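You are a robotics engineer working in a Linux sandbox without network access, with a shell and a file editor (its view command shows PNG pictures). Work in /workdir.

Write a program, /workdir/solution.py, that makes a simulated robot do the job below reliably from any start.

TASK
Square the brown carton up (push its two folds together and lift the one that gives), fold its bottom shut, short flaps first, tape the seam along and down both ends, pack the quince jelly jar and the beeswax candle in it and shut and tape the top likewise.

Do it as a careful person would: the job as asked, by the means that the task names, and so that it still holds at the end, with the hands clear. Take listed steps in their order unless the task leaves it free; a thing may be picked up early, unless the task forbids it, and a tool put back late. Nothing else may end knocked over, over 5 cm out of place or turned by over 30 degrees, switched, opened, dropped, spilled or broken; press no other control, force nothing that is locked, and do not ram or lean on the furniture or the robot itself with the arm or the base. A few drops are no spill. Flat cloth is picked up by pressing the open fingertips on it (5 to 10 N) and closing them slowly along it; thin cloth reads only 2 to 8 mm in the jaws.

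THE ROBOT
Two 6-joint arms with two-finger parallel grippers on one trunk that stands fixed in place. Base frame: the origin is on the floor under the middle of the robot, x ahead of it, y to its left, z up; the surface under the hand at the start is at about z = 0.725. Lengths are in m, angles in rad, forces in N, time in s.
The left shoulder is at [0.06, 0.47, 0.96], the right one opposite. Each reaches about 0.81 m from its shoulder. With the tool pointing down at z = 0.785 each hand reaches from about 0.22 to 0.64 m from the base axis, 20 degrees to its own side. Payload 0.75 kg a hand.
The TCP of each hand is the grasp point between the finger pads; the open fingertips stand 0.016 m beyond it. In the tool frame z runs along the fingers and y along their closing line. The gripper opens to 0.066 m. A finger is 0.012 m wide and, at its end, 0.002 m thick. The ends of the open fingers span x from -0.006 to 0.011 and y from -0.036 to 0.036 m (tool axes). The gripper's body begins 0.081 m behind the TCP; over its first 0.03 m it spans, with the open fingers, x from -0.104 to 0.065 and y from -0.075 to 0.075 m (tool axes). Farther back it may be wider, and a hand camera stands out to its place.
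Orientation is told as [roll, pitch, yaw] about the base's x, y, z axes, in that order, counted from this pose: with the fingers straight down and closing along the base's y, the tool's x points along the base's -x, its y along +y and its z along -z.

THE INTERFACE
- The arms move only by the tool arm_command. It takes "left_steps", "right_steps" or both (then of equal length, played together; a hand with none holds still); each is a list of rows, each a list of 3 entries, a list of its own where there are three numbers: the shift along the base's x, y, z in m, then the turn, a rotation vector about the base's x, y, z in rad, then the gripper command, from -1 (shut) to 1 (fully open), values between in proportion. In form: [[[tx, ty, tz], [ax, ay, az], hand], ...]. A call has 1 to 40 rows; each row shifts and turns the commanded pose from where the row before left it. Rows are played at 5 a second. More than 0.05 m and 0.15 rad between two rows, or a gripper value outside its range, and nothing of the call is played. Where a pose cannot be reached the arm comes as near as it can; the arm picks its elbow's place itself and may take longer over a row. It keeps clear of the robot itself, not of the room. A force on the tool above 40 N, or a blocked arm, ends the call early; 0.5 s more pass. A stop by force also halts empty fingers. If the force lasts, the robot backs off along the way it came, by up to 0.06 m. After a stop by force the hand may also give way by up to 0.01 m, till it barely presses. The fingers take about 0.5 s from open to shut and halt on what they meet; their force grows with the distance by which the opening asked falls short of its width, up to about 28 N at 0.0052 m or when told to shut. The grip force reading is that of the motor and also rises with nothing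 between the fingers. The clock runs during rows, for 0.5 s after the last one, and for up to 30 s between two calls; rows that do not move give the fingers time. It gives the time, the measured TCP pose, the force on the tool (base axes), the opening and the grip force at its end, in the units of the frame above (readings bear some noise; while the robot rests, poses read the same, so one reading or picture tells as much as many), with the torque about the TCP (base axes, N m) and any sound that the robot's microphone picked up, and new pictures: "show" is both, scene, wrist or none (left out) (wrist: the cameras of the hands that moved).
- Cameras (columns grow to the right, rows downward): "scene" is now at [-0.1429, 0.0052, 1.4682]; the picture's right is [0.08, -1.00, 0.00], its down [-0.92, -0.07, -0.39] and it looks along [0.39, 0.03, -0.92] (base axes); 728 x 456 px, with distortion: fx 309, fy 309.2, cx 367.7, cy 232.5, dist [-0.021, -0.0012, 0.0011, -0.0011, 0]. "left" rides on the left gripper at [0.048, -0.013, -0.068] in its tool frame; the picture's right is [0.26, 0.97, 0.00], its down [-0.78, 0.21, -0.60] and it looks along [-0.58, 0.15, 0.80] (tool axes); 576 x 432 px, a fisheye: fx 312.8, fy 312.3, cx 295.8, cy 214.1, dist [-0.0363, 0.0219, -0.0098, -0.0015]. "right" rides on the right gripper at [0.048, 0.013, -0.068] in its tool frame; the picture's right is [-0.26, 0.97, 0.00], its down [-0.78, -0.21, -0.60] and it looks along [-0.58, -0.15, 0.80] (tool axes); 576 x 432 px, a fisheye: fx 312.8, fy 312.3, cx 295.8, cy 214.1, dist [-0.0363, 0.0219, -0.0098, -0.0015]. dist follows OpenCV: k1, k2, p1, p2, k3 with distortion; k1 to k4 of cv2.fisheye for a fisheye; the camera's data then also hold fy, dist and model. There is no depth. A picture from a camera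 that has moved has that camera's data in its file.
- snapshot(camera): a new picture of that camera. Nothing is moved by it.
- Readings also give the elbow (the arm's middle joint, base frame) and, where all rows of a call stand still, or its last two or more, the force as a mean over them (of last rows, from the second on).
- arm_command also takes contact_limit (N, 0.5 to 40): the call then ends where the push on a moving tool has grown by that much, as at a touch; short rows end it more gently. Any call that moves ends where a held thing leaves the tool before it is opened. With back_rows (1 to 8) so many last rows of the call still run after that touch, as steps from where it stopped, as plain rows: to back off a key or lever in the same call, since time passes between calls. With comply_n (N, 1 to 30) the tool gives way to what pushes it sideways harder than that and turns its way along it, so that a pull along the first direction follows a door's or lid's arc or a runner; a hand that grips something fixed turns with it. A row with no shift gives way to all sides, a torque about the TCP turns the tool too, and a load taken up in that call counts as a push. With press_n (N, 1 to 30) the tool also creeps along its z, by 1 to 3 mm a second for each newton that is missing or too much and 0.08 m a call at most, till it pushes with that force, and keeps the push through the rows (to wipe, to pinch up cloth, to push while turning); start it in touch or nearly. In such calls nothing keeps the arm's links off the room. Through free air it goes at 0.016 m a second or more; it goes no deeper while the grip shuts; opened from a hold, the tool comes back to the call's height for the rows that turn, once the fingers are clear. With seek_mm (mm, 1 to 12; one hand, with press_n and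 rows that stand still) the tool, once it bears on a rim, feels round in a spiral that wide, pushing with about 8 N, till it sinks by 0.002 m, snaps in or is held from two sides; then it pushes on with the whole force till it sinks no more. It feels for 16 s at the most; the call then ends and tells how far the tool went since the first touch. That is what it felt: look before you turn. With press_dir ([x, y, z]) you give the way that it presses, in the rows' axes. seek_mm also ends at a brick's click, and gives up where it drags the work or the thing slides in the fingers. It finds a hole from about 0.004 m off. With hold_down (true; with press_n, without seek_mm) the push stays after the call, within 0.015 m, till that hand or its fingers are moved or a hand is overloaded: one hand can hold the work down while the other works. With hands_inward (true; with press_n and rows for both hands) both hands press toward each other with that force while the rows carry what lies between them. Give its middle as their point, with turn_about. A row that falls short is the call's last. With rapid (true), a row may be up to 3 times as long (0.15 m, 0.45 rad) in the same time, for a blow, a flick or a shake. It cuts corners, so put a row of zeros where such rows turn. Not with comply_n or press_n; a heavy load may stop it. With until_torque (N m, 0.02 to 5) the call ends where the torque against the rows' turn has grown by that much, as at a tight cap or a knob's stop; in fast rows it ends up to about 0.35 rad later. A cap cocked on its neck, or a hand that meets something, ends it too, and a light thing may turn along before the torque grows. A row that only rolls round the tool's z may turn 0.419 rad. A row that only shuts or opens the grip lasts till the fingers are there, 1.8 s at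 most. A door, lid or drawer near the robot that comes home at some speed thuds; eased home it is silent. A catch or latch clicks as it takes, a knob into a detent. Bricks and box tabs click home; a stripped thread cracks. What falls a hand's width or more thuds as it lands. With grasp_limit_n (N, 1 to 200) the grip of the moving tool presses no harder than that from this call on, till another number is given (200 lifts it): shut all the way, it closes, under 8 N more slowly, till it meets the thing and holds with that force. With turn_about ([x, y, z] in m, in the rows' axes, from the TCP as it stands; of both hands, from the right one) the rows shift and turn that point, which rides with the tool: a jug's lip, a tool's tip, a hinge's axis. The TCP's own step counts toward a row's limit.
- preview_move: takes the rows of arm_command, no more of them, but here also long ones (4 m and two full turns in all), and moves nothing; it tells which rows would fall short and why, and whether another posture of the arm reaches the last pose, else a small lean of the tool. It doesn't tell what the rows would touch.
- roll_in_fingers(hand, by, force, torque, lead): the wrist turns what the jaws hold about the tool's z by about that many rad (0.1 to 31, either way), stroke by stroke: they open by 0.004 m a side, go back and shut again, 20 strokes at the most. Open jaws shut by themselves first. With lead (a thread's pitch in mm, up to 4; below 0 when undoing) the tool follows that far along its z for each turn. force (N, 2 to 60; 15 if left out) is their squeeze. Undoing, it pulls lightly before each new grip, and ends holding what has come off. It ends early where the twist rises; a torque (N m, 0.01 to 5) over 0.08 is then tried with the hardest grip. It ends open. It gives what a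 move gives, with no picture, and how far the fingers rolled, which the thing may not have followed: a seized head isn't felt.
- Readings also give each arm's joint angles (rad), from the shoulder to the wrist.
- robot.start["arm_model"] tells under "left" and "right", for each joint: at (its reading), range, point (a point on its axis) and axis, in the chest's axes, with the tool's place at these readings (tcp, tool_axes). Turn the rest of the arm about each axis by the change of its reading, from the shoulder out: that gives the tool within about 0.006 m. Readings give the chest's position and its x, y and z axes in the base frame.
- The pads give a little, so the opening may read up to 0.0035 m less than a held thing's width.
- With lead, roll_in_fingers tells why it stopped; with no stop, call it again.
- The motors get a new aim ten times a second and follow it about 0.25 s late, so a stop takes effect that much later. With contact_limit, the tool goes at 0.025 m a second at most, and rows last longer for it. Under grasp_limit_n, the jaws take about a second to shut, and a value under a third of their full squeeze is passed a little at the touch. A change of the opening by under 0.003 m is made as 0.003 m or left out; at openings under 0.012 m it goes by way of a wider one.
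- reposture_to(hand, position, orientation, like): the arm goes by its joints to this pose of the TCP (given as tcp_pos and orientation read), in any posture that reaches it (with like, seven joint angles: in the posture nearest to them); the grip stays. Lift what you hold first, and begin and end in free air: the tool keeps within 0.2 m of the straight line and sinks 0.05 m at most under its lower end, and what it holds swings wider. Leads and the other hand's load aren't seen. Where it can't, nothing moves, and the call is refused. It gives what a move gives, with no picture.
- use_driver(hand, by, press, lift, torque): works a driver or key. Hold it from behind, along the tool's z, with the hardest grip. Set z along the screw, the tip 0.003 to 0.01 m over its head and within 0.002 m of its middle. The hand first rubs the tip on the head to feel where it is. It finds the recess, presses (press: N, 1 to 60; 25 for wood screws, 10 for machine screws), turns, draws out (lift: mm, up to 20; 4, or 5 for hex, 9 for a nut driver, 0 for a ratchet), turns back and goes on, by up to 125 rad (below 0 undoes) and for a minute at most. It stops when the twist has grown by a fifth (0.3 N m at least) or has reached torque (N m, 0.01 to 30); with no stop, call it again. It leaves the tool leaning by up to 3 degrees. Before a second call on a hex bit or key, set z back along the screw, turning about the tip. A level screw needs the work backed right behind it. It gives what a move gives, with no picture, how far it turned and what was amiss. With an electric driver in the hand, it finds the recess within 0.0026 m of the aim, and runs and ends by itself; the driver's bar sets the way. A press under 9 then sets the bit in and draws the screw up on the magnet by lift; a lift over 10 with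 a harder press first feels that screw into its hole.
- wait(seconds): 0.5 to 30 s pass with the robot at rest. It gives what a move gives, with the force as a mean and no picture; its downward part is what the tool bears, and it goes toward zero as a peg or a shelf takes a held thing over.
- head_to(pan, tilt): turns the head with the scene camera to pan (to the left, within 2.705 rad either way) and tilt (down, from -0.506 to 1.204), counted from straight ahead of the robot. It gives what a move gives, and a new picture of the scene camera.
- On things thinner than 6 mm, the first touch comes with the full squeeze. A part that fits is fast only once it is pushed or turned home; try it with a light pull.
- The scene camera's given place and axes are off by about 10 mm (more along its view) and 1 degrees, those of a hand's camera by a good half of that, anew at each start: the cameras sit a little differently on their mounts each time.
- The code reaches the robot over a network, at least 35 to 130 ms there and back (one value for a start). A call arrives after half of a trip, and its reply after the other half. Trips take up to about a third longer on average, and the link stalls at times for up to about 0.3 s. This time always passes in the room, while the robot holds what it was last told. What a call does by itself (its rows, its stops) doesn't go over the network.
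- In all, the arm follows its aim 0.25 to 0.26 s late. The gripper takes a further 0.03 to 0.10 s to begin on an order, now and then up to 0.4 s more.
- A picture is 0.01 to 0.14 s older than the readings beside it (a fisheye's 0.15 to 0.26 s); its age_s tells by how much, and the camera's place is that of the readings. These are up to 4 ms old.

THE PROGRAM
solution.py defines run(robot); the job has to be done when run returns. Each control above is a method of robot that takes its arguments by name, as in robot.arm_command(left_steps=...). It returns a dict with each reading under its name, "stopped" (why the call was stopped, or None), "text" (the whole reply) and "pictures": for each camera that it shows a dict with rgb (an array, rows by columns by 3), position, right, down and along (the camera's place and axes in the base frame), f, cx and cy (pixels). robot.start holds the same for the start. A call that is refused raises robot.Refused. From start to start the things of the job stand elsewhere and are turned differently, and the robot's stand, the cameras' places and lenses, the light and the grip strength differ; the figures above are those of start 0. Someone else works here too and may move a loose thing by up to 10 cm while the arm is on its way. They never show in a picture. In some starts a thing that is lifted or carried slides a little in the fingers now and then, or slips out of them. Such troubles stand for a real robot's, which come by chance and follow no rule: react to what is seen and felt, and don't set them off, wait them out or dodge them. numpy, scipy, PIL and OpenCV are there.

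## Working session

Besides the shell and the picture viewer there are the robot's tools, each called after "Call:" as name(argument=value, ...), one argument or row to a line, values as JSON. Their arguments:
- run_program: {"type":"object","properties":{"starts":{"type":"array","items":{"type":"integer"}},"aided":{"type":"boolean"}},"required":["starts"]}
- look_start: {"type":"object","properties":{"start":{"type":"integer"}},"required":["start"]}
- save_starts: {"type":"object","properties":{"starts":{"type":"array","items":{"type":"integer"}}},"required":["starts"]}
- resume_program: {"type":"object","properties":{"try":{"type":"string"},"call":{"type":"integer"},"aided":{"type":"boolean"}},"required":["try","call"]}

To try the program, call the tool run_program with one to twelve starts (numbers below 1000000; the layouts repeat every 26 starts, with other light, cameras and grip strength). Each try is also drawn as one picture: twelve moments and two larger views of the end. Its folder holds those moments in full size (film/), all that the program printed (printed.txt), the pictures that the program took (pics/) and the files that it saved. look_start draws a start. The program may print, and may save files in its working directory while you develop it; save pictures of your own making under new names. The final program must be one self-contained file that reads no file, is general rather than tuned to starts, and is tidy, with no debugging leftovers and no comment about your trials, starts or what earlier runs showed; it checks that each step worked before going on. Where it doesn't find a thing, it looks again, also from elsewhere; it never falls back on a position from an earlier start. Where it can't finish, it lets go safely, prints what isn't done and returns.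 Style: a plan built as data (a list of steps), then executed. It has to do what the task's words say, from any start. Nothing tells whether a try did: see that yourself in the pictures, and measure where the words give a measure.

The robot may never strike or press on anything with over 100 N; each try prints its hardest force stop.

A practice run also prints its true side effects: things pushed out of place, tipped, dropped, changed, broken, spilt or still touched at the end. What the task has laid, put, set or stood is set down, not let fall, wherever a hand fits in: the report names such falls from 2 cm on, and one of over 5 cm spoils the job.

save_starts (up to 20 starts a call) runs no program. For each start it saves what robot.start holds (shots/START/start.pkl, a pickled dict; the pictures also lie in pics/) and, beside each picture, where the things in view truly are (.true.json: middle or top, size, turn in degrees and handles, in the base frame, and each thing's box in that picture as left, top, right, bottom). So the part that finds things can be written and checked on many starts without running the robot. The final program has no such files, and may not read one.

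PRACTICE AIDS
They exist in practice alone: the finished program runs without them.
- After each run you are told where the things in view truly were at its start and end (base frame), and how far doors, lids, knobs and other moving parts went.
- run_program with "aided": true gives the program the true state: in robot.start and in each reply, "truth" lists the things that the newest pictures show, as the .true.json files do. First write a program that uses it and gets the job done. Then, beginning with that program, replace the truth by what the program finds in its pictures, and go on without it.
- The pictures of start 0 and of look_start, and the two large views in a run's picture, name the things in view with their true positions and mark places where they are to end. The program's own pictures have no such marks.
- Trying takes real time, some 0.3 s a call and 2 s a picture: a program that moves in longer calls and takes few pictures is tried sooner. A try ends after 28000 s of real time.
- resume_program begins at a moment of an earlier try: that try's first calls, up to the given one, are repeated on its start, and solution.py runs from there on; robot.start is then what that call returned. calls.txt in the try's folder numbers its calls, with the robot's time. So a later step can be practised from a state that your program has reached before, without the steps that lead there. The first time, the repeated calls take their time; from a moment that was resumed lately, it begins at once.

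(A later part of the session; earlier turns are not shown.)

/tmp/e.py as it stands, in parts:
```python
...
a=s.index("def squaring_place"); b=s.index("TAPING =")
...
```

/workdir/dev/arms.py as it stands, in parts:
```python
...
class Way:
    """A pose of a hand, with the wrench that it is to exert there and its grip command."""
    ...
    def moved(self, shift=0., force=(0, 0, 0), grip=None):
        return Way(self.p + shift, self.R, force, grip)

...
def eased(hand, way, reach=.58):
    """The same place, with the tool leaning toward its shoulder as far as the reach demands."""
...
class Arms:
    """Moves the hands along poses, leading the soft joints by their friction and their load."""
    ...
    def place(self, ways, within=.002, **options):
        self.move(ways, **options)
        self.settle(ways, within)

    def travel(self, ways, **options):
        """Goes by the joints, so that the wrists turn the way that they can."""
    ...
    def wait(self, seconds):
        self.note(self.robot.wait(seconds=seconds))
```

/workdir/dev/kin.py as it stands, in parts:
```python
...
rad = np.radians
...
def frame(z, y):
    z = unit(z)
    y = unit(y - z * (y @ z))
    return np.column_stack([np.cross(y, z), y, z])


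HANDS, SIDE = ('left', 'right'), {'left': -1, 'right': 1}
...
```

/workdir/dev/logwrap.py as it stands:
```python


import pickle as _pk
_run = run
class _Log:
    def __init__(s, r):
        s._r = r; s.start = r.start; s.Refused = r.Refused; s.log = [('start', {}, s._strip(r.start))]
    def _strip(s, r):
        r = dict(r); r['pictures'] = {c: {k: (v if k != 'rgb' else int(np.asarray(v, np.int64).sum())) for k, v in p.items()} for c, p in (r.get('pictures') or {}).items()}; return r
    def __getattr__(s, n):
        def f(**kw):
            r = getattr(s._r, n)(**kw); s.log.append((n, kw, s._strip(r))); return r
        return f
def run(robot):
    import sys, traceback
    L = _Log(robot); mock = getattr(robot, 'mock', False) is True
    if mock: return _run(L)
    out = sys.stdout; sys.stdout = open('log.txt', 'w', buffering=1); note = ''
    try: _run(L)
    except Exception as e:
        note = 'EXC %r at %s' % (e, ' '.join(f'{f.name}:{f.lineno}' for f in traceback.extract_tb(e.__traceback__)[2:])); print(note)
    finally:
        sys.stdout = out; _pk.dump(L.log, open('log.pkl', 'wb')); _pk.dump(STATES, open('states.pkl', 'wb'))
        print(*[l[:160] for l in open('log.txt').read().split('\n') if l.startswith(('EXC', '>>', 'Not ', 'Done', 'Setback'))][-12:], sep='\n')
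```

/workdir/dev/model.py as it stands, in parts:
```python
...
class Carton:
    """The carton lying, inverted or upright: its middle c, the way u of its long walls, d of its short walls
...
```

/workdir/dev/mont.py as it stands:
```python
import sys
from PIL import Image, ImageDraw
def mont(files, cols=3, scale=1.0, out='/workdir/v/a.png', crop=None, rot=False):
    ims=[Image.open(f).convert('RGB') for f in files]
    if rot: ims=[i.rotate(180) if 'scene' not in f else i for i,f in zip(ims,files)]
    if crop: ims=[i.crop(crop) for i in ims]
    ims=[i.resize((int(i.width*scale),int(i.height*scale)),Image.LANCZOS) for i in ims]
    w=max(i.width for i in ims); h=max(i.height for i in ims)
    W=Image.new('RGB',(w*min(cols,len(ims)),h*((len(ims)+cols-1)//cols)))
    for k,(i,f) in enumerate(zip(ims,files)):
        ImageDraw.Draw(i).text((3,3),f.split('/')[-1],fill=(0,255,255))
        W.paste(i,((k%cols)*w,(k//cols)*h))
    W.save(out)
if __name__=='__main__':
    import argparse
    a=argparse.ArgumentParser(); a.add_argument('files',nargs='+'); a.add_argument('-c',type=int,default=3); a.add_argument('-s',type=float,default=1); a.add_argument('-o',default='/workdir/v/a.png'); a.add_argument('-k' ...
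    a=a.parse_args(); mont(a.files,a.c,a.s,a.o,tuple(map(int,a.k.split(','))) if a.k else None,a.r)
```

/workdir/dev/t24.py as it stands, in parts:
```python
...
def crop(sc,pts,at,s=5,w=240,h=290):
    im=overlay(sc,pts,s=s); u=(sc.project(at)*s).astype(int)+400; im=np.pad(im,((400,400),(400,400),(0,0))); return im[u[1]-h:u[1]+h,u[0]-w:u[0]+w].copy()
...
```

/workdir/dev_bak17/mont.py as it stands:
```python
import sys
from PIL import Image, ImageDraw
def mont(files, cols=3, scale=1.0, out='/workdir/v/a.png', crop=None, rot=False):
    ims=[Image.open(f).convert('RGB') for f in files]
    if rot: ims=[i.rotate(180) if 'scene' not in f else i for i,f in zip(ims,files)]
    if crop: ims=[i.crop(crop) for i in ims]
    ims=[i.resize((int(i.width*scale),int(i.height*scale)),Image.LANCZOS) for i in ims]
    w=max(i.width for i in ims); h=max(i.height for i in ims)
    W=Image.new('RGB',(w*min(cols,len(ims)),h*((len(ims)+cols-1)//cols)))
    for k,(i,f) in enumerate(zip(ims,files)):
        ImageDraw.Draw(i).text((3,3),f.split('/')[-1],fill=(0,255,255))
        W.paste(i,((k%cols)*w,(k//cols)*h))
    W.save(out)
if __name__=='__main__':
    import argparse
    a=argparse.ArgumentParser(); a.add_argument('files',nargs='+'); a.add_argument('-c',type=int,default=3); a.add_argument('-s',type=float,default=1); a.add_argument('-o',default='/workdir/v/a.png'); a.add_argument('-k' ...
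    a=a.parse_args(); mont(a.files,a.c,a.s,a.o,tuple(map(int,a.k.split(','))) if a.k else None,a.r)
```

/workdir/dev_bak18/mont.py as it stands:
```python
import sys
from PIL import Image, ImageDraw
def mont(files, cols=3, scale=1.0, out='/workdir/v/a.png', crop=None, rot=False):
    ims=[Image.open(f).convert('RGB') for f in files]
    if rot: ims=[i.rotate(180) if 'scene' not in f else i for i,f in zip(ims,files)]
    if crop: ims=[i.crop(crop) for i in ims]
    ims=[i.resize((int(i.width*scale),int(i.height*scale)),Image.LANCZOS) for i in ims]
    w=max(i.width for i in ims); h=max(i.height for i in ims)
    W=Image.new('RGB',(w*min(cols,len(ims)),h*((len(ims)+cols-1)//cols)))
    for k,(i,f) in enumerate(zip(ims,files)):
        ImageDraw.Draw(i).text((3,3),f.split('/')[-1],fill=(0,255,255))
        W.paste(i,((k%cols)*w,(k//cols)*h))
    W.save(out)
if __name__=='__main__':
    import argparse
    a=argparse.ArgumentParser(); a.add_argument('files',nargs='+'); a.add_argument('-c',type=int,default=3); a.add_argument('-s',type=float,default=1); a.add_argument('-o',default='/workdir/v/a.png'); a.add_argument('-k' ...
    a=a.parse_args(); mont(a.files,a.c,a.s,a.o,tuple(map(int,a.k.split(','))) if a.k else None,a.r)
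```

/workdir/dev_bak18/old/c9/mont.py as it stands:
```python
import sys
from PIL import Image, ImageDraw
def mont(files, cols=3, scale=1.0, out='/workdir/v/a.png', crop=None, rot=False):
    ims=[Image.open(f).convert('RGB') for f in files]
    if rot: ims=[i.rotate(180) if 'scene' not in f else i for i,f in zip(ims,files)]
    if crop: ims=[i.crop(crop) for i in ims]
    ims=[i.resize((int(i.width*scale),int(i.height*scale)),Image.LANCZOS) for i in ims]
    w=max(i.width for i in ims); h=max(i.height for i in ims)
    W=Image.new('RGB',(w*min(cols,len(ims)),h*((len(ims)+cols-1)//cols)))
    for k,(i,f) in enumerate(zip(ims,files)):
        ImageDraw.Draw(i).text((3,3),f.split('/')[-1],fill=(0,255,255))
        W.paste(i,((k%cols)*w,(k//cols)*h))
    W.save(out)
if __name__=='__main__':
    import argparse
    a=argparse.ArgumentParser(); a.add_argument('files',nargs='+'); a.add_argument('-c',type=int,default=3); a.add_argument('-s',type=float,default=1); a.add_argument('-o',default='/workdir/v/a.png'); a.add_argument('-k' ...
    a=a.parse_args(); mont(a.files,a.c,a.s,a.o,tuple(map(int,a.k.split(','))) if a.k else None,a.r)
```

View /workdir/v/a.png

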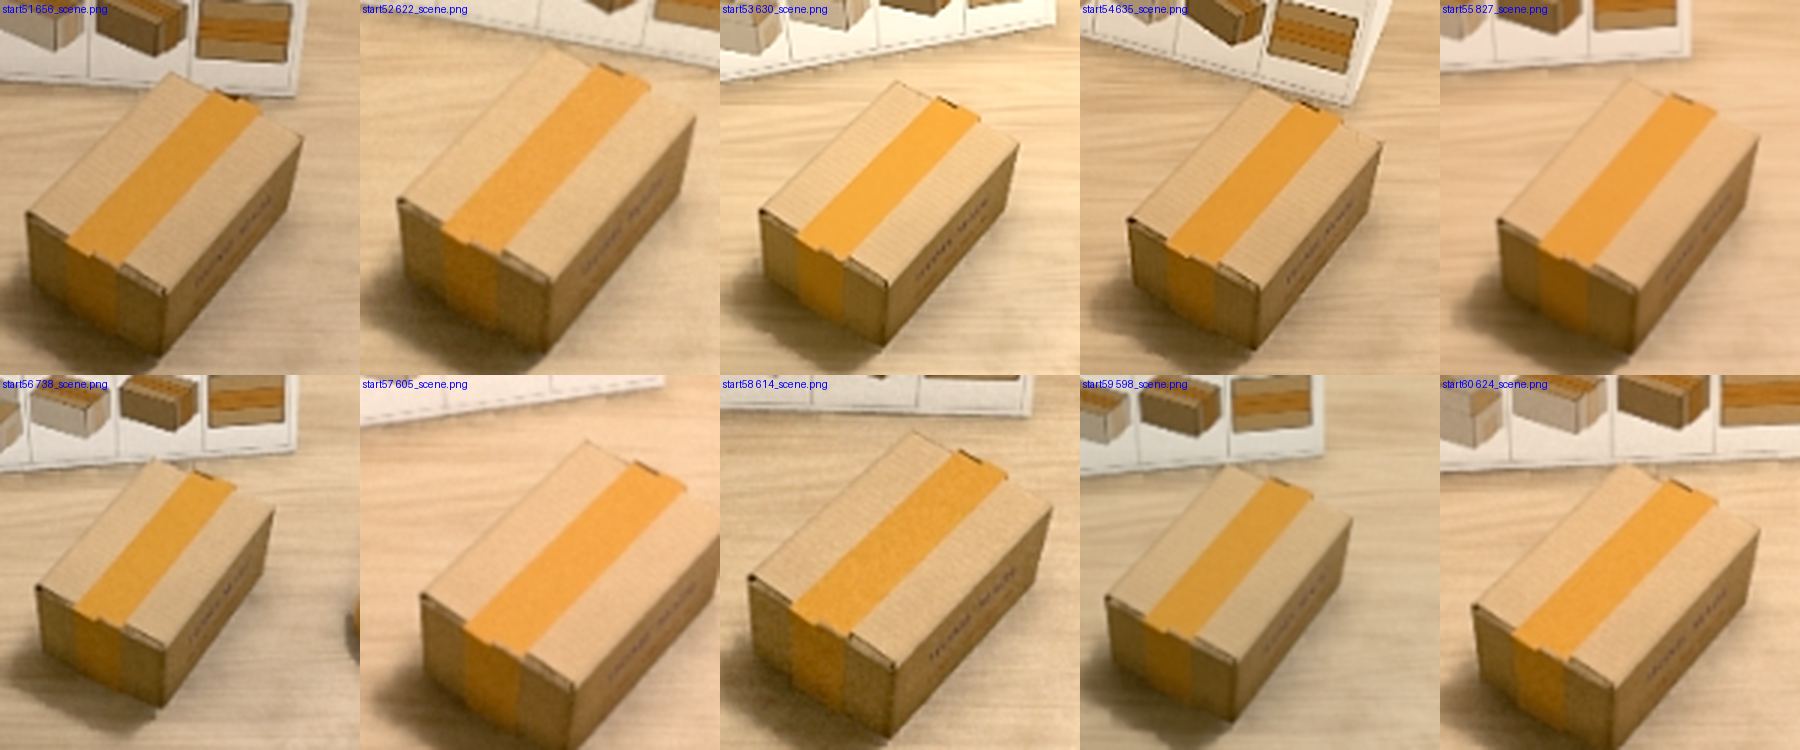

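View /workdir/v/b.png

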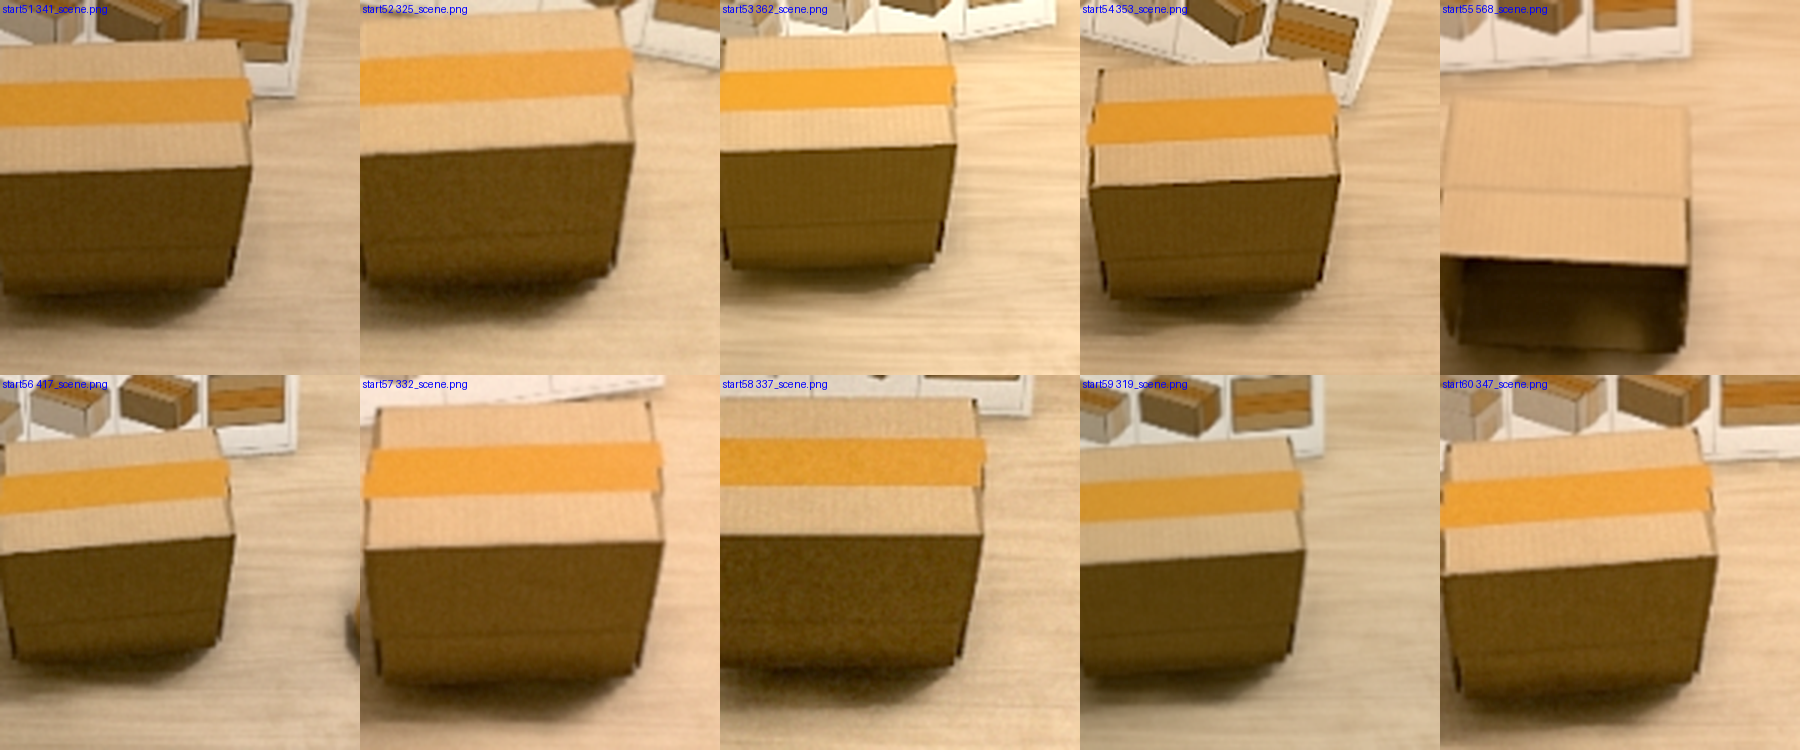

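```bash
cd /workdir/dev; python3 - <<'E'
import glob
from PIL import Image
ds=sorted(glob.glob('/workdir/runs/111_start*'))
W=Image.new('RGB',(5*330,2*480))
for i,d in enumerate(ds):
    W.paste(Image.open(d+'/film.png').convert('RGB').crop((1120,640,1230,800)).resize((330,480),Image.LANCZOS),(i%5*330,i//5*480))
W.save('/workdir/v/a.png')
E
tail -2 ../runs/111_start55/calls.txt
```

```text
799 1371.0 s snapshot
800 1372.0 s snapshot
```

View /workdir/v/a.png

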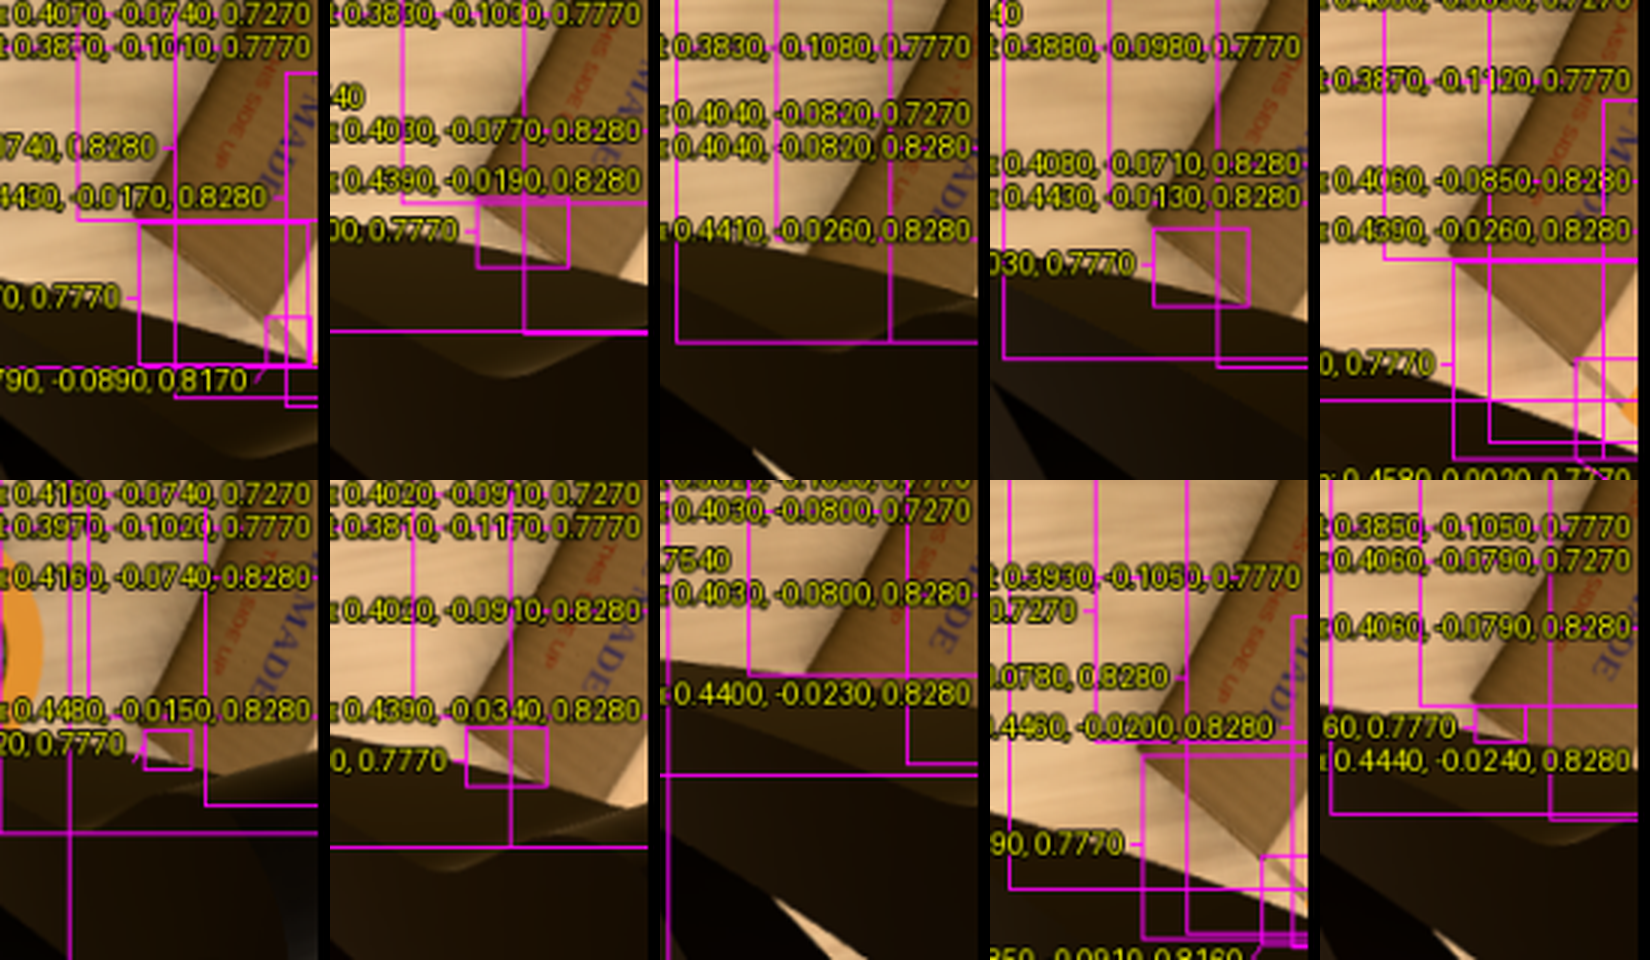

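```bash
cd /workdir/dev; cat > insp.py <<'E'


def run(robot):
    from PIL import Image
    robot.start = robot.wait(seconds=.5)
    arms, box, ims = Arms(robot), Carton('upright', .424, -.05, rad(-37)), []
    for h in HANDS:
        out = SIDE[h] * box.u
        way = eased(h, Way(box.top + .19 * out - .005 * Z, frame(-Z - .25 * out, np.cross(-Z, out))))
        arms.travel({h: way.moved(.14 * Z, grip=1)}); arms.place({h: way}, .004)
        ims.append(np.asarray(robot.snapshot(camera=h)['pictures'][h]['rgb']))
    Image.fromarray(np.hstack(ims).astype('uint8')).save('ends.png')
E
cat head.py kin.py arms.py model.py insp.py > ../solution.py; grep -n "start" logwrap.py dbg.py dbg2.py | head; for d in ../runs/111_*; do tail -1 $d/calls.txt; done
```

```text
logwrap.py:7:        s._r = r; s.start = r.start; s.Refused = r.Refused; s.log = [('start', {}, s._strip(r.start))]
logwrap.py:24:        print(*[l[:160] for l in open('log.txt').read().split('\n') if l.startswith(('EXC', '>>', 'Not ', 'Done', 'Setback'))][-12:], sep='\n')
dbg.py:29:        s.T = {}; s.now = {}; s.sounds = []; super().__init__(robot); s.note(robot.start)
dbg.py:69:    a.job = job; a.index = OPT.get('start', a.index)
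626 1050.9 s snapshot
590 984.8 s snapshot
599 980.3 s snapshot
601 991.2 s snapshot
800 1372.0 s snapshot
707 1233.4 s snapshot
574 973.6 s snapshot
582 983.6 s snapshot
570 960.4 s snapshot
592 1010.3 s snapshot
```

Call:
resume_program(
  try="111_start55",
  call=800,
)

```text
start 55: the program ran to its end; ended at 1390 s after 11 calls; force stops 0; side effects: none; picture: runs/112_start55/film.png
truly, at the start (base frame, m): brown carton middle [0.403, 0.061, 0.727], turned -72.0 degrees; quince jelly jar middle [0.428, 0.298, 0.763], turned -104.0 degrees; brown carton inside top [0.361, 0.047, 0.793], turned -72.0 degrees; beeswax candle middle [0.341, 0.319, 0.76], turned -14.0 degrees; gift tray middle [0.384, 0.308, 0.732], turned -104.0 degrees; brown carton back bottom flap middle [0.364, -0.089, 0.735], turned to 0.0 degrees (shut 90.0, open 0.0); brown carton front bottom flap middle [0.323, 0.035, 0.727], turned to 0.0 degrees (shut 90.0, open 0.0); brown carton left bottom flap middle [0.316, 0.069, 0.733], turned to 0.0 degrees (shut 90.0, open 0.0); brown carton back wall middle [0.444, -0.062, 0.735], turned to 178.0 degrees (shut 90.0, open 0.0); brown carton left wall middle [0.392, 0.095, 0.733], turned to 2.0 degrees (shut 90.0, open 0.0); brown carton back top flap middle [0.523, -0.036, 0.735], turned to 0.0 degrees (shut 90.0, open 0.0); brown carton left top flap middle [0.468, 0.12, 0.733], turned to 0.0 degrees (shut 90.0, open 0.0); brown carton front top flap middle [0.482, 0.088, 0.727], turned to 0.0 degrees (shut 90.0, open 0.0); green tape gun middle [0.347, -0.38, 0.754], turned -11.0 degrees
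truly, at the end (base frame, m): brown carton middle [0.458, 0.002, 0.777], turned -35.0 degrees; brown carton right wall middle [0.506, -0.113, 0.777], turned to 87.2 degrees (shut 90.0, open 0.0); brown carton left wall middle [0.338, 0.003, 0.777], turned to 87.2 degrees (shut 90.0, open 0.0); brown carton right top flap middle [0.479, -0.096, 0.816], turned to 103.5 degrees (shut 90.0, open 0.0); brown carton left top flap middle [0.365, -0.014, 0.814], turned to 107.1 degrees (shut 90.0, open 0.0); brown carton back top flap middle [0.406, -0.085, 0.828], turned to 90.7 degrees (shut 90.0, open 0.0); brown carton front top flap middle [0.439, -0.026, 0.828], turned to 90.9 degrees (shut 90.0, open 0.0); brown carton back wall middle [0.387, -0.112, 0.777], turned to 92.8 degrees (shut 90.0, open 0.0); gift tray middle [0.384, 0.308, 0.732], turned -104.0 degrees; carton leaflet middle [0.751, 0.085, 0.858], turned -86.0 degrees; green tape gun middle [0.342, -0.381, 0.754], turned -11.0 degrees
truly, parts that move: brown carton back bottom flap turns from 90 (shut) to 0 (open) degrees: 0 at the start, -1 to 91.2 on the way, 90.3 at the end; brown carton front bottom flap turns from 90 (shut) to 0 (open) degrees: 0 at the start, -1.3 to 91.2 on the way, 90.2 at the end; brown carton left bottom flap turns from 90 (shut) to 0 (open) degrees: 0 at the start, 0 to 172 on the way, 100.7 at the end; brown carton back wall turns from 90 (shut) to 0 (open) degrees: 178 at the start, 56.3 to 178 on the way, 92.8 at the end; brown carton left wall turns from 90 (shut) to 0 (open) degrees: 2 at the start, 2 to 123.7 on the way, 87.2 at the end; brown carton back top flap turns from 90 (shut) to 0 (open) degrees: 0 at the start, -1.5 to 90.8 on the way, 90.7 at the end; brown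 carton left top flap turns from 90 (shut) to 0 (open) degrees: 0 at the start, -0.1 to 172 on the way, 107.1 at the end; brown carton front top flap turns from 90 (shut) to 0 (open) degrees: 0 at the start, -10 to 91 on the way, 90.9 at the end
```

View /workdir/runs/112_start55/ends.png

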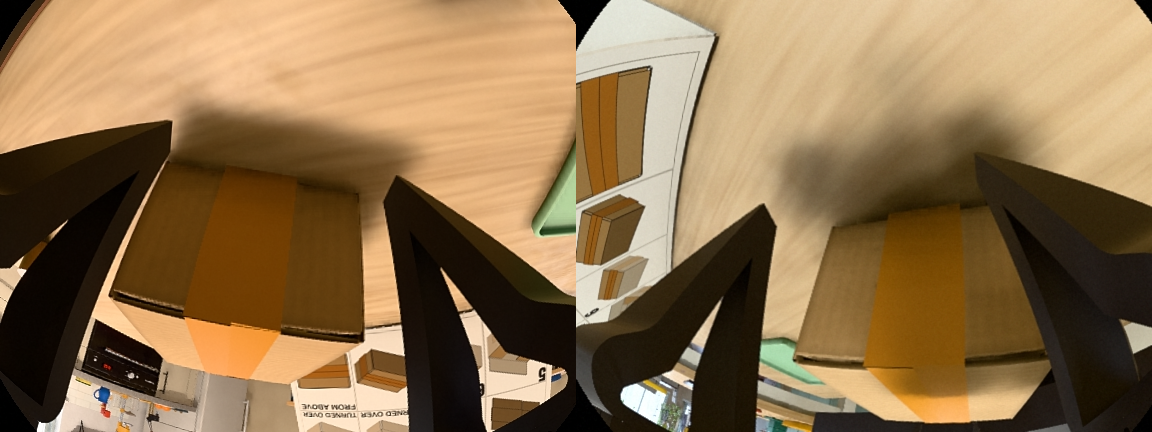

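Call:
resume_program(
  try="111_start56",
  call=707,
)

```text
start 56: the program ran to its end; ended at 1251 s after 11 calls; force stops 1, the hardest at 40 N; side effects: none; picture: runs/113_start56/film.png
truly, at the start (base frame, m): brown carton middle [0.389, 0.033, 0.727], turned -124.0 degrees; quince jelly jar middle [0.434, 0.303, 0.763], turned -93.0 degrees; brown carton inside top [0.352, 0.058, 0.793], turned -124.0 degrees; beeswax candle middle [0.344, 0.308, 0.76], turned -3.0 degrees; gift tray middle [0.389, 0.306, 0.732], turned -93.0 degrees; brown carton back bottom flap middle [0.246, -0.027, 0.735], turned to 0.0 degrees (shut 90.0, open 0.0); brown carton back wall middle [0.315, -0.074, 0.735], turned to 178.0 degrees (shut 90.0, open 0.0); brown carton front bottom flap middle [0.32, 0.08, 0.727], turned to 0.0 degrees (shut 90.0, open 0.0); brown carton left bottom flap middle [0.343, 0.107, 0.733], turned to 0.0 degrees (shut 90.0, open 0.0); brown carton left wall middle [0.409, 0.062, 0.733], turned to 2.0 degrees (shut 90.0, open 0.0); brown carton back top flap middle [0.384, -0.122, 0.735], turned to 0.0 degrees (shut 90.0, open 0.0); brown carton front top flap middle [0.458, -0.015, 0.727], turned to 0.0 degrees (shut 90.0, open 0.0); brown carton left top flap middle [0.474, 0.017, 0.733], turned to 0.0 degrees (shut 90.0, open 0.0); green tape gun middle [0.381, -0.32, 0.754], turned 25.0 degrees
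truly, at the end (base frame, m): brown carton middle [0.467, 0.012, 0.777], turned -35.0 degrees; brown carton right wall middle [0.516, -0.102, 0.777], turned to 87.1 degrees (shut 90.0, open 0.0); brown carton left wall middle [0.348, 0.013, 0.777], turned to 87.1 degrees (shut 90.0, open 0.0); brown carton right top flap middle [0.489, -0.085, 0.817], turned to 103.2 degrees (shut 90.0, open 0.0); brown carton left top flap middle [0.376, -0.004, 0.816], turned to 103.6 degrees (shut 90.0, open 0.0); brown carton back top flap middle [0.416, -0.074, 0.828], turned to 90.6 degrees (shut 90.0, open 0.0); brown carton back wall middle [0.397, -0.102, 0.777], turned to 92.9 degrees (shut 90.0, open 0.0); brown carton front top flap middle [0.448, -0.015, 0.828], turned to 90.8 degrees (shut 90.0, open 0.0); carton leaflet middle [0.741, -0.002, 0.858], turned -86.0 degrees; green tape gun middle [0.38, -0.321, 0.754], turned 23.0 degrees; gift tray middle [0.389, 0.306, 0.732], turned -93.0 degrees
truly, parts that move: brown carton back bottom flap turns from 90 (shut) to 0 (open) degrees: 0 at the start, 0 to 90.8 on the way, 90.2 at the end; brown carton back wall turns from 90 (shut) to 0 (open) degrees: 178 at the start, 55.2 to 178 on the way, 92.9 at the end; brown carton front bottom flap turns from 90 (shut) to 0 (open) degrees: 0 at the start, 0 to 90.8 on the way, 90 at the end; brown carton left bottom flap turns from 90 (shut) to 0 (open) degrees: 0 at the start, 0 to 172 on the way, 100.6 at the end; brown carton left wall turns from 90 (shut) to 0 (open) degrees: 2 at the start, 2 to 124.8 on the way, 87.1 at the end; brown carton back top flap turns from 90 (shut) to 0 (open) degrees: 0 at the start, -6.2 to 90.8 on the way, 90.6 at the end; brown carton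 front top flap turns from 90 (shut) to 0 (open) degrees: 0 at the start, -8.1 to 90.8 on the way, 90.8 at the end; brown carton left top flap turns from 90 (shut) to 0 (open) degrees: 0 at the start, 0 to 172 on the way, 103.6 at the end
```

Call:
resume_program(
  try="111_start51",
  call=626,
)

```text
start 51: the program ran to its end; ended at 1068 s after 11 calls; force stops 0; side effects: none; picture: runs/114_start51/film.png
truly, at the start (base frame, m): quince jelly jar middle [0.441, 0.299, 0.763], turned -85.0 degrees; brown carton inside top [0.373, 0.022, 0.793], turned -123.0 degrees; beeswax candle middle [0.352, 0.292, 0.76], turned 5.0 degrees; brown carton back wall middle [0.34, -0.111, 0.735], turned to 178.0 degrees (shut 90.0, open 0.0); brown carton back bottom flap middle [0.269, -0.066, 0.735], turned to 0.0 degrees (shut 90.0, open 0.0); brown carton back top flap middle [0.41, -0.157, 0.735], turned to 0.0 degrees (shut 90.0, open 0.0); brown carton front bottom flap middle [0.34, 0.043, 0.727], turned to 0.0 degrees (shut 90.0, open 0.0); brown carton left wall middle [0.43, 0.027, 0.733], turned to 2.0 degrees (shut 90.0, open 0.0); brown carton left bottom flap middle [0.363, 0.071, 0.733], turned to 0.0 degrees (shut 90.0, open 0.0); brown carton front top flap middle [0.481, -0.048, 0.727], turned to 0.0 degrees (shut 90.0, open 0.0); brown carton left top flap middle [0.497, -0.017, 0.733], turned to 0.0 degrees (shut 90.0, open 0.0); gift tray middle [0.396, 0.296, 0.732], turned -85.0 degrees; green tape gun middle [0.358, -0.374, 0.754], turned 17.0 degrees; carton leaflet middle [0.716, 0.019, 0.858], turned -94.0 degrees
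truly, at the end (base frame, m): brown carton middle [0.463, 0.01, 0.777], turned -37.0 degrees; brown carton left wall middle [0.344, 0.016, 0.777], turned to 87.0 degrees (shut 90.0, open 0.0); brown carton right wall middle [0.506, -0.107, 0.777], turned to 87.0 degrees (shut 90.0, open 0.0); brown carton left top flap middle [0.371, -0.002, 0.816], turned to 103.3 degrees (shut 90.0, open 0.0); brown carton right top flap middle [0.479, -0.089, 0.817], turned to 103.1 degrees (shut 90.0, open 0.0); brown carton front top flap middle [0.443, -0.017, 0.828], turned to 90.8 degrees (shut 90.0, open 0.0); brown carton back top flap middle [0.407, -0.074, 0.828], turned to 90.6 degrees (shut 90.0, open 0.0); brown carton back wall middle [0.387, -0.101, 0.777], turned to 93.0 degrees (shut 90.0, open 0.0); carton leaflet middle [0.716, 0.019, 0.858], turned -94.0 degrees; gift tray middle [0.397, 0.296, 0.732], turned -85.0 degrees; green tape gun middle [0.357, -0.373, 0.754], turned 17.0 degrees
truly, parts that move: brown carton back wall turns from 90 (shut) to 0 (open) degrees: 178 at the start, 56.5 to 178 on the way, 93 at the end; brown carton back bottom flap turns from 90 (shut) to 0 (open) degrees: 0 at the start, -1.4 to 90.9 on the way, 90.2 at the end; brown carton back top flap turns from 90 (shut) to 0 (open) degrees: 0 at the start, -1.1 to 90.8 on the way, 90.6 at the end; brown carton front bottom flap turns from 90 (shut) to 0 (open) degrees: 0 at the start, -1.3 to 90.9 on the way, 90 at the end; brown carton left wall turns from 90 (shut) to 0 (open) degrees: 2 at the start, 2 to 123.5 on the way, 87 at the end; brown carton left bottom flap turns from 90 (shut) to 0 (open) degrees: 0 at the start, -2.3 to 172 on the way, 100.4 at the end; brown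 carton front top flap turns from 90 (shut) to 0 (open) degrees: 0 at the start, -9.1 to 90.8 on the way, 90.8 at the end; brown carton left top flap turns from 90 (shut) to 0 (open) degrees: 0 at the start, -2.7 to 172 on the way, 103.3 at the end
```

Call:
resume_program(
  try="111_start52",
  call=590,
)

```text
start 52: the program ran to its end; ended at 1001 s after 10 calls; force stops 0; side effects: none; picture: runs/115_start52/film.png
truly, at the start (base frame, m): brown carton middle [0.354, 0.005, 0.727], turned -75.0 degrees; quince jelly jar middle [0.427, 0.326, 0.763], turned -84.0 degrees; brown carton inside top [0.311, -0.007, 0.793], turned -75.0 degrees; beeswax candle middle [0.337, 0.317, 0.76], turned 6.0 degrees; brown carton left wall middle [0.345, 0.039, 0.733], turned to 2.0 degrees (shut 90.0, open 0.0); brown carton left bottom flap middle [0.268, 0.018, 0.733], turned to 0.0 degrees (shut 90.0, open 0.0); brown carton left top flap middle [0.423, 0.059, 0.733], turned to 0.0 degrees (shut 90.0, open 0.0); gift tray middle [0.382, 0.321, 0.732], turned -84.0 degrees; brown carton front bottom flap middle [0.273, -0.017, 0.727], turned to 0.0 degrees (shut 90.0, open 0.0); brown carton front top flap middle [0.435, 0.026, 0.727], turned to 0.0 degrees (shut 90.0, open 0.0); brown carton back wall middle [0.387, -0.121, 0.735], turned to 178.0 degrees (shut 90.0, open 0.0); brown carton back bottom flap middle [0.306, -0.142, 0.735], turned to 0.0 degrees (shut 90.0, open 0.0); brown carton back top flap middle [0.468, -0.1, 0.735], turned to 0.0 degrees (shut 90.0, open 0.0); green tape gun middle [0.383, -0.346, 0.754], turned 7.0 degrees; carton leaflet middle [0.747, -0.074, 0.858], turned -106.0 degrees
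truly, at the end (base frame, m): brown carton middle [0.459, 0.007, 0.777], turned -37.0 degrees; brown carton left wall middle [0.34, 0.014, 0.777], turned to 87.0 degrees (shut 90.0, open 0.0); brown carton right wall middle [0.502, -0.11, 0.777], turned to 87.0 degrees (shut 90.0, open 0.0); brown carton left top flap middle [0.367, -0.004, 0.816], turned to 103.9 degrees (shut 90.0, open 0.0); brown carton right top flap middle [0.475, -0.092, 0.817], turned to 103.3 degrees (shut 90.0, open 0.0); brown carton front top flap middle [0.439, -0.019, 0.828], turned to 90.8 degrees (shut 90.0, open 0.0); brown carton back top flap middle [0.403, -0.077, 0.828], turned to 90.6 degrees (shut 90.0, open 0.0); carton leaflet middle [0.747, -0.074, 0.858], turned -106.0 degrees; brown carton back wall middle [0.383, -0.103, 0.777], turned to 93.0 degrees (shut 90.0, open 0.0); green tape gun middle [0.384, -0.35, 0.754], turned 2.0 degrees; gift tray middle [0.382, 0.322, 0.732], turned -85.0 degrees
truly, parts that move: brown carton left wall turns from 90 (shut) to 0 (open) degrees: 2 at the start, 2 to 124.4 on the way, 87 at the end; brown carton left bottom flap turns from 90 (shut) to 0 (open) degrees: 0 at the start, -0.5 to 172 on the way, 100.7 at the end; brown carton left top flap turns from 90 (shut) to 0 (open) degrees: 0 at the start, -4 to 172 on the way, 103.9 at the end; brown carton front bottom flap turns from 90 (shut) to 0 (open) degrees: 0 at the start, -1.5 to 91.1 on the way, 90.1 at the end; brown carton front top flap turns from 90 (shut) to 0 (open) degrees: 0 at the start, -9 to 90.9 on the way, 90.8 at the end; brown carton back wall turns from 90 (shut) to 0 (open) degrees: 178 at the start, 55.6 to 178 on the way, 93 at the end; brown carton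 back bottom flap turns from 90 (shut) to 0 (open) degrees: 0 at the start, -0.7 to 91 on the way, 90.2 at the end; brown carton back top flap turns from 90 (shut) to 0 (open) degrees: 0 at the start, -1.1 to 90.8 on the way, 90.6 at the end
```

```bash
cd /workdir; cp solution.py dev/inspect_build.py; cp final_111.py solution.py; cmp solution.py runs/111_start51/solution.py && echo restored; ls runs | tail -6; cd dev; python3 mont.py ../runs/11[3-9]_*/ends.png -c 1
```

```text
restored
111_start59
111_start60
112_start55
113_start56
114_start51
115_start52
```

View /workdir/v/a.png

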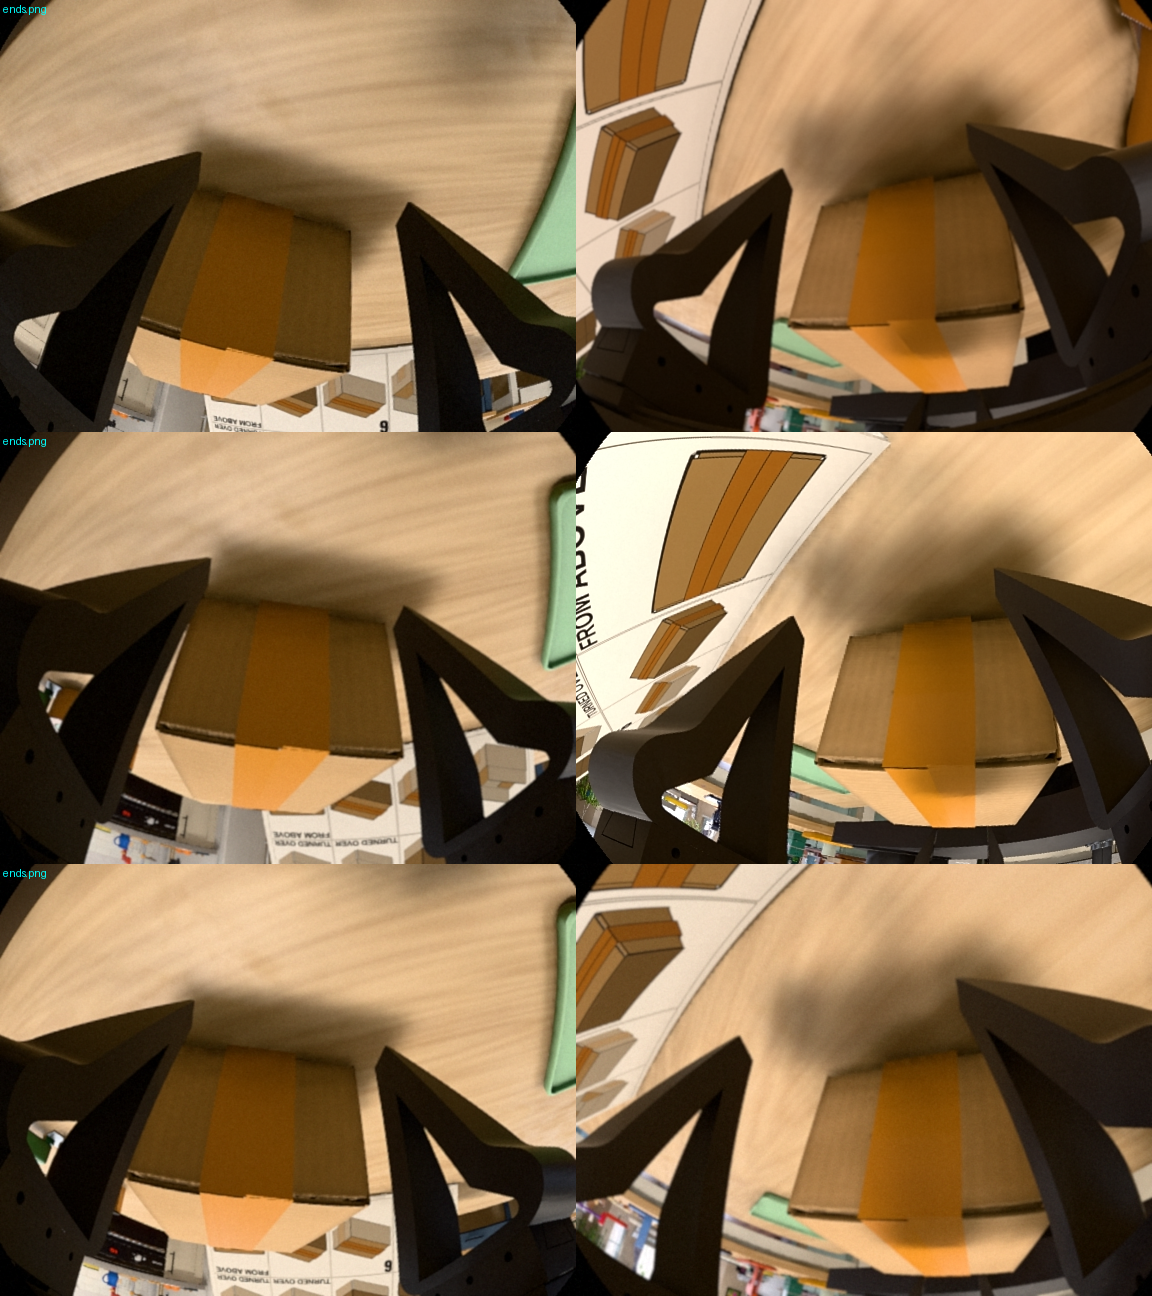

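```bash
cd /workdir; cp dev/inspect_build.py solution.py
```

```text
(no output)
```

Call:
resume_program(
  try="111_start53",
  call=599,
)

```text
start 53: the program ran to its end; ended at 998 s after 12 calls; force stops 0; side effects: none; picture: runs/116_start53/film.png
truly, at the start (base frame, m): brown carton middle [0.388, 0.061, 0.727], turned -83.0 degrees; quince jelly jar middle [0.427, 0.333, 0.763], turned -81.0 degrees; brown carton inside top [0.344, 0.055, 0.793], turned -83.0 degrees; beeswax candle middle [0.338, 0.319, 0.76], turned 9.0 degrees; brown carton back bottom flap middle [0.322, -0.079, 0.735], turned to 0.0 degrees (shut 90.0, open 0.0); brown carton front bottom flap middle [0.305, 0.05, 0.727], turned to 0.0 degrees (shut 90.0, open 0.0); brown carton left bottom flap middle [0.304, 0.085, 0.733], turned to 0.0 degrees (shut 90.0, open 0.0); brown carton back wall middle [0.405, -0.068, 0.735], turned to 178.0 degrees (shut 90.0, open 0.0); brown carton left wall middle [0.384, 0.096, 0.733], turned to 2.0 degrees (shut 90.0, open 0.0); gift tray middle [0.383, 0.326, 0.732], turned -81.0 degrees; brown carton back top flap middle [0.488, -0.057, 0.735], turned to 0.0 degrees (shut 90.0, open 0.0); brown carton front top flap middle [0.471, 0.072, 0.727], turned to 0.0 degrees (shut 90.0, open 0.0); brown carton left top flap middle [0.463, 0.106, 0.733], turned to 0.0 degrees (shut 90.0, open 0.0); green tape gun middle [0.35, -0.374, 0.754], turned 2.0 degrees
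truly, at the end (base frame, m): brown carton middle [0.462, 0.0, 0.777], turned -39.0 degrees; brown carton right wall middle [0.502, -0.118, 0.777], turned to 87.0 degrees (shut 90.0, open 0.0); brown carton left wall middle [0.343, 0.01, 0.777], turned to 87.0 degrees (shut 90.0, open 0.0); brown carton right top flap middle [0.476, -0.099, 0.817], turned to 103.1 degrees (shut 90.0, open 0.0); brown carton left top flap middle [0.37, -0.009, 0.817], turned to 103.2 degrees (shut 90.0, open 0.0); brown carton front top flap middle [0.441, -0.026, 0.828], turned to 90.8 degrees (shut 90.0, open 0.0); brown carton back top flap middle [0.404, -0.082, 0.828], turned to 90.6 degrees (shut 90.0, open 0.0); brown carton back wall middle [0.383, -0.108, 0.777], turned to 93.0 degrees (shut 90.0, open 0.0); carton leaflet middle [0.774, -0.034, 0.858], turned -77.0 degrees; gift tray middle [0.383, 0.327, 0.732], turned -81.0 degrees; green tape gun middle [0.344, -0.378, 0.754], turned 1.0 degrees
truly, parts that move: brown carton back bottom flap turns from 90 (shut) to 0 (open) degrees: 0 at the start, -1.5 to 90.8 on the way, 90.2 at the end; brown carton front bottom flap turns from 90 (shut) to 0 (open) degrees: 0 at the start, -1.5 to 90.9 on the way, 90.1 at the end; brown carton left bottom flap turns from 90 (shut) to 0 (open) degrees: 0 at the start, -4.2 to 172 on the way, 100.8 at the end; brown carton back wall turns from 90 (shut) to 0 (open) degrees: 178 at the start, 55.7 to 178 on the way, 93 at the end; brown carton left wall turns from 90 (shut) to 0 (open) degrees: 2 at the start, 2 to 124.3 on the way, 87 at the end; brown carton back top flap turns from 90 (shut) to 0 (open) degrees: 0 at the start, -2.4 to 90.8 on the way, 90.6 at the end; brown carton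 front top flap turns from 90 (shut) to 0 (open) degrees: 0 at the start, -4.5 to 90.8 on the way, 90.8 at the end; brown carton left top flap turns from 90 (shut) to 0 (open) degrees: 0 at the start, -5.8 to 172 on the way, 103.2 at the end
```

Call:
resume_program(
  try="111_start54",
  call=601,
)

```text
start 54: the program ran to its end; ended at 1009 s after 11 calls; force stops 0; side effects: none; picture: runs/117_start54/film.png
truly, at the start (base frame, m): brown carton middle [0.407, 0.024, 0.727], turned -120.0 degrees; quince jelly jar middle [0.427, 0.318, 0.763], turned -79.0 degrees; brown carton inside top [0.368, 0.046, 0.793], turned -120.0 degrees; beeswax candle middle [0.339, 0.301, 0.76], turned 11.0 degrees; brown carton back wall middle [0.343, -0.089, 0.735], turned to 178.0 degrees (shut 90.0, open 0.0); brown carton back bottom flap middle [0.27, -0.047, 0.735], turned to 0.0 degrees (shut 90.0, open 0.0); brown carton back top flap middle [0.416, -0.13, 0.735], turned to 0.0 degrees (shut 90.0, open 0.0); gift tray middle [0.383, 0.31, 0.732], turned -79.0 degrees; brown carton front bottom flap middle [0.334, 0.066, 0.727], turned to 0.0 degrees (shut 90.0, open 0.0); brown carton left wall middle [0.425, 0.055, 0.733], turned to 2.0 degrees (shut 90.0, open 0.0); brown carton left bottom flap middle [0.355, 0.094, 0.733], turned to 0.0 degrees (shut 90.0, open 0.0); brown carton front top flap middle [0.48, -0.017, 0.727], turned to 0.0 degrees (shut 90.0, open 0.0); brown carton left top flap middle [0.494, 0.015, 0.733], turned to 0.0 degrees (shut 90.0, open 0.0); green tape gun middle [0.349, -0.37, 0.754], turned -12.0 degrees
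truly, at the end (base frame, m): brown carton middle [0.462, 0.013, 0.777], turned -36.0 degrees; brown carton left wall middle [0.343, 0.018, 0.777], turned to 87.0 degrees (shut 90.0, open 0.0); brown carton right wall middle [0.507, -0.103, 0.777], turned to 87.0 degrees (shut 90.0, open 0.0); brown carton left top flap middle [0.37, 0.0, 0.817], turned to 102.6 degrees (shut 90.0, open 0.0); brown carton right top flap middle [0.48, -0.085, 0.817], turned to 102.7 degrees (shut 90.0, open 0.0); brown carton front top flap middle [0.443, -0.013, 0.828], turned to 90.7 degrees (shut 90.0, open 0.0); brown carton back top flap middle [0.408, -0.071, 0.828], turned to 90.5 degrees (shut 90.0, open 0.0); brown carton back wall middle [0.388, -0.098, 0.777], turned to 93.0 degrees (shut 90.0, open 0.0); carton leaflet middle [0.775, 0.006, 0.858], turned -111.0 degrees; gift tray middle [0.383, 0.31, 0.732], turned -79.0 degrees; green tape gun middle [0.35, -0.369, 0.754], turned -12.0 degrees
truly, parts that move: brown carton back wall turns from 90 (shut) to 0 (open) degrees: 178 at the start, 56.1 to 178 on the way, 93 at the end; brown carton back bottom flap turns from 90 (shut) to 0 (open) degrees: 0 at the start, 0 to 90.8 on the way, 90.2 at the end; brown carton back top flap turns from 90 (shut) to 0 (open) degrees: 0 at the start, -2.9 to 90.8 on the way, 90.5 at the end; brown carton front bottom flap turns from 90 (shut) to 0 (open) degrees: 0 at the start, 0 to 90.8 on the way, 90 at the end; brown carton left wall turns from 90 (shut) to 0 (open) degrees: 2 at the start, 2 to 123.9 on the way, 87 at the end; brown carton left bottom flap turns from 90 (shut) to 0 (open) degrees: 0 at the start, -2.3 to 172 on the way, 100.1 at the end; brown carton front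 top flap turns from 90 (shut) to 0 (open) degrees: 0 at the start, -7.8 to 90.7 on the way, 90.7 at the end; brown carton left top flap turns from 90 (shut) to 0 (open) degrees: 0 at the start, -3.8 to 172 on the way, 102.6 at the end
```

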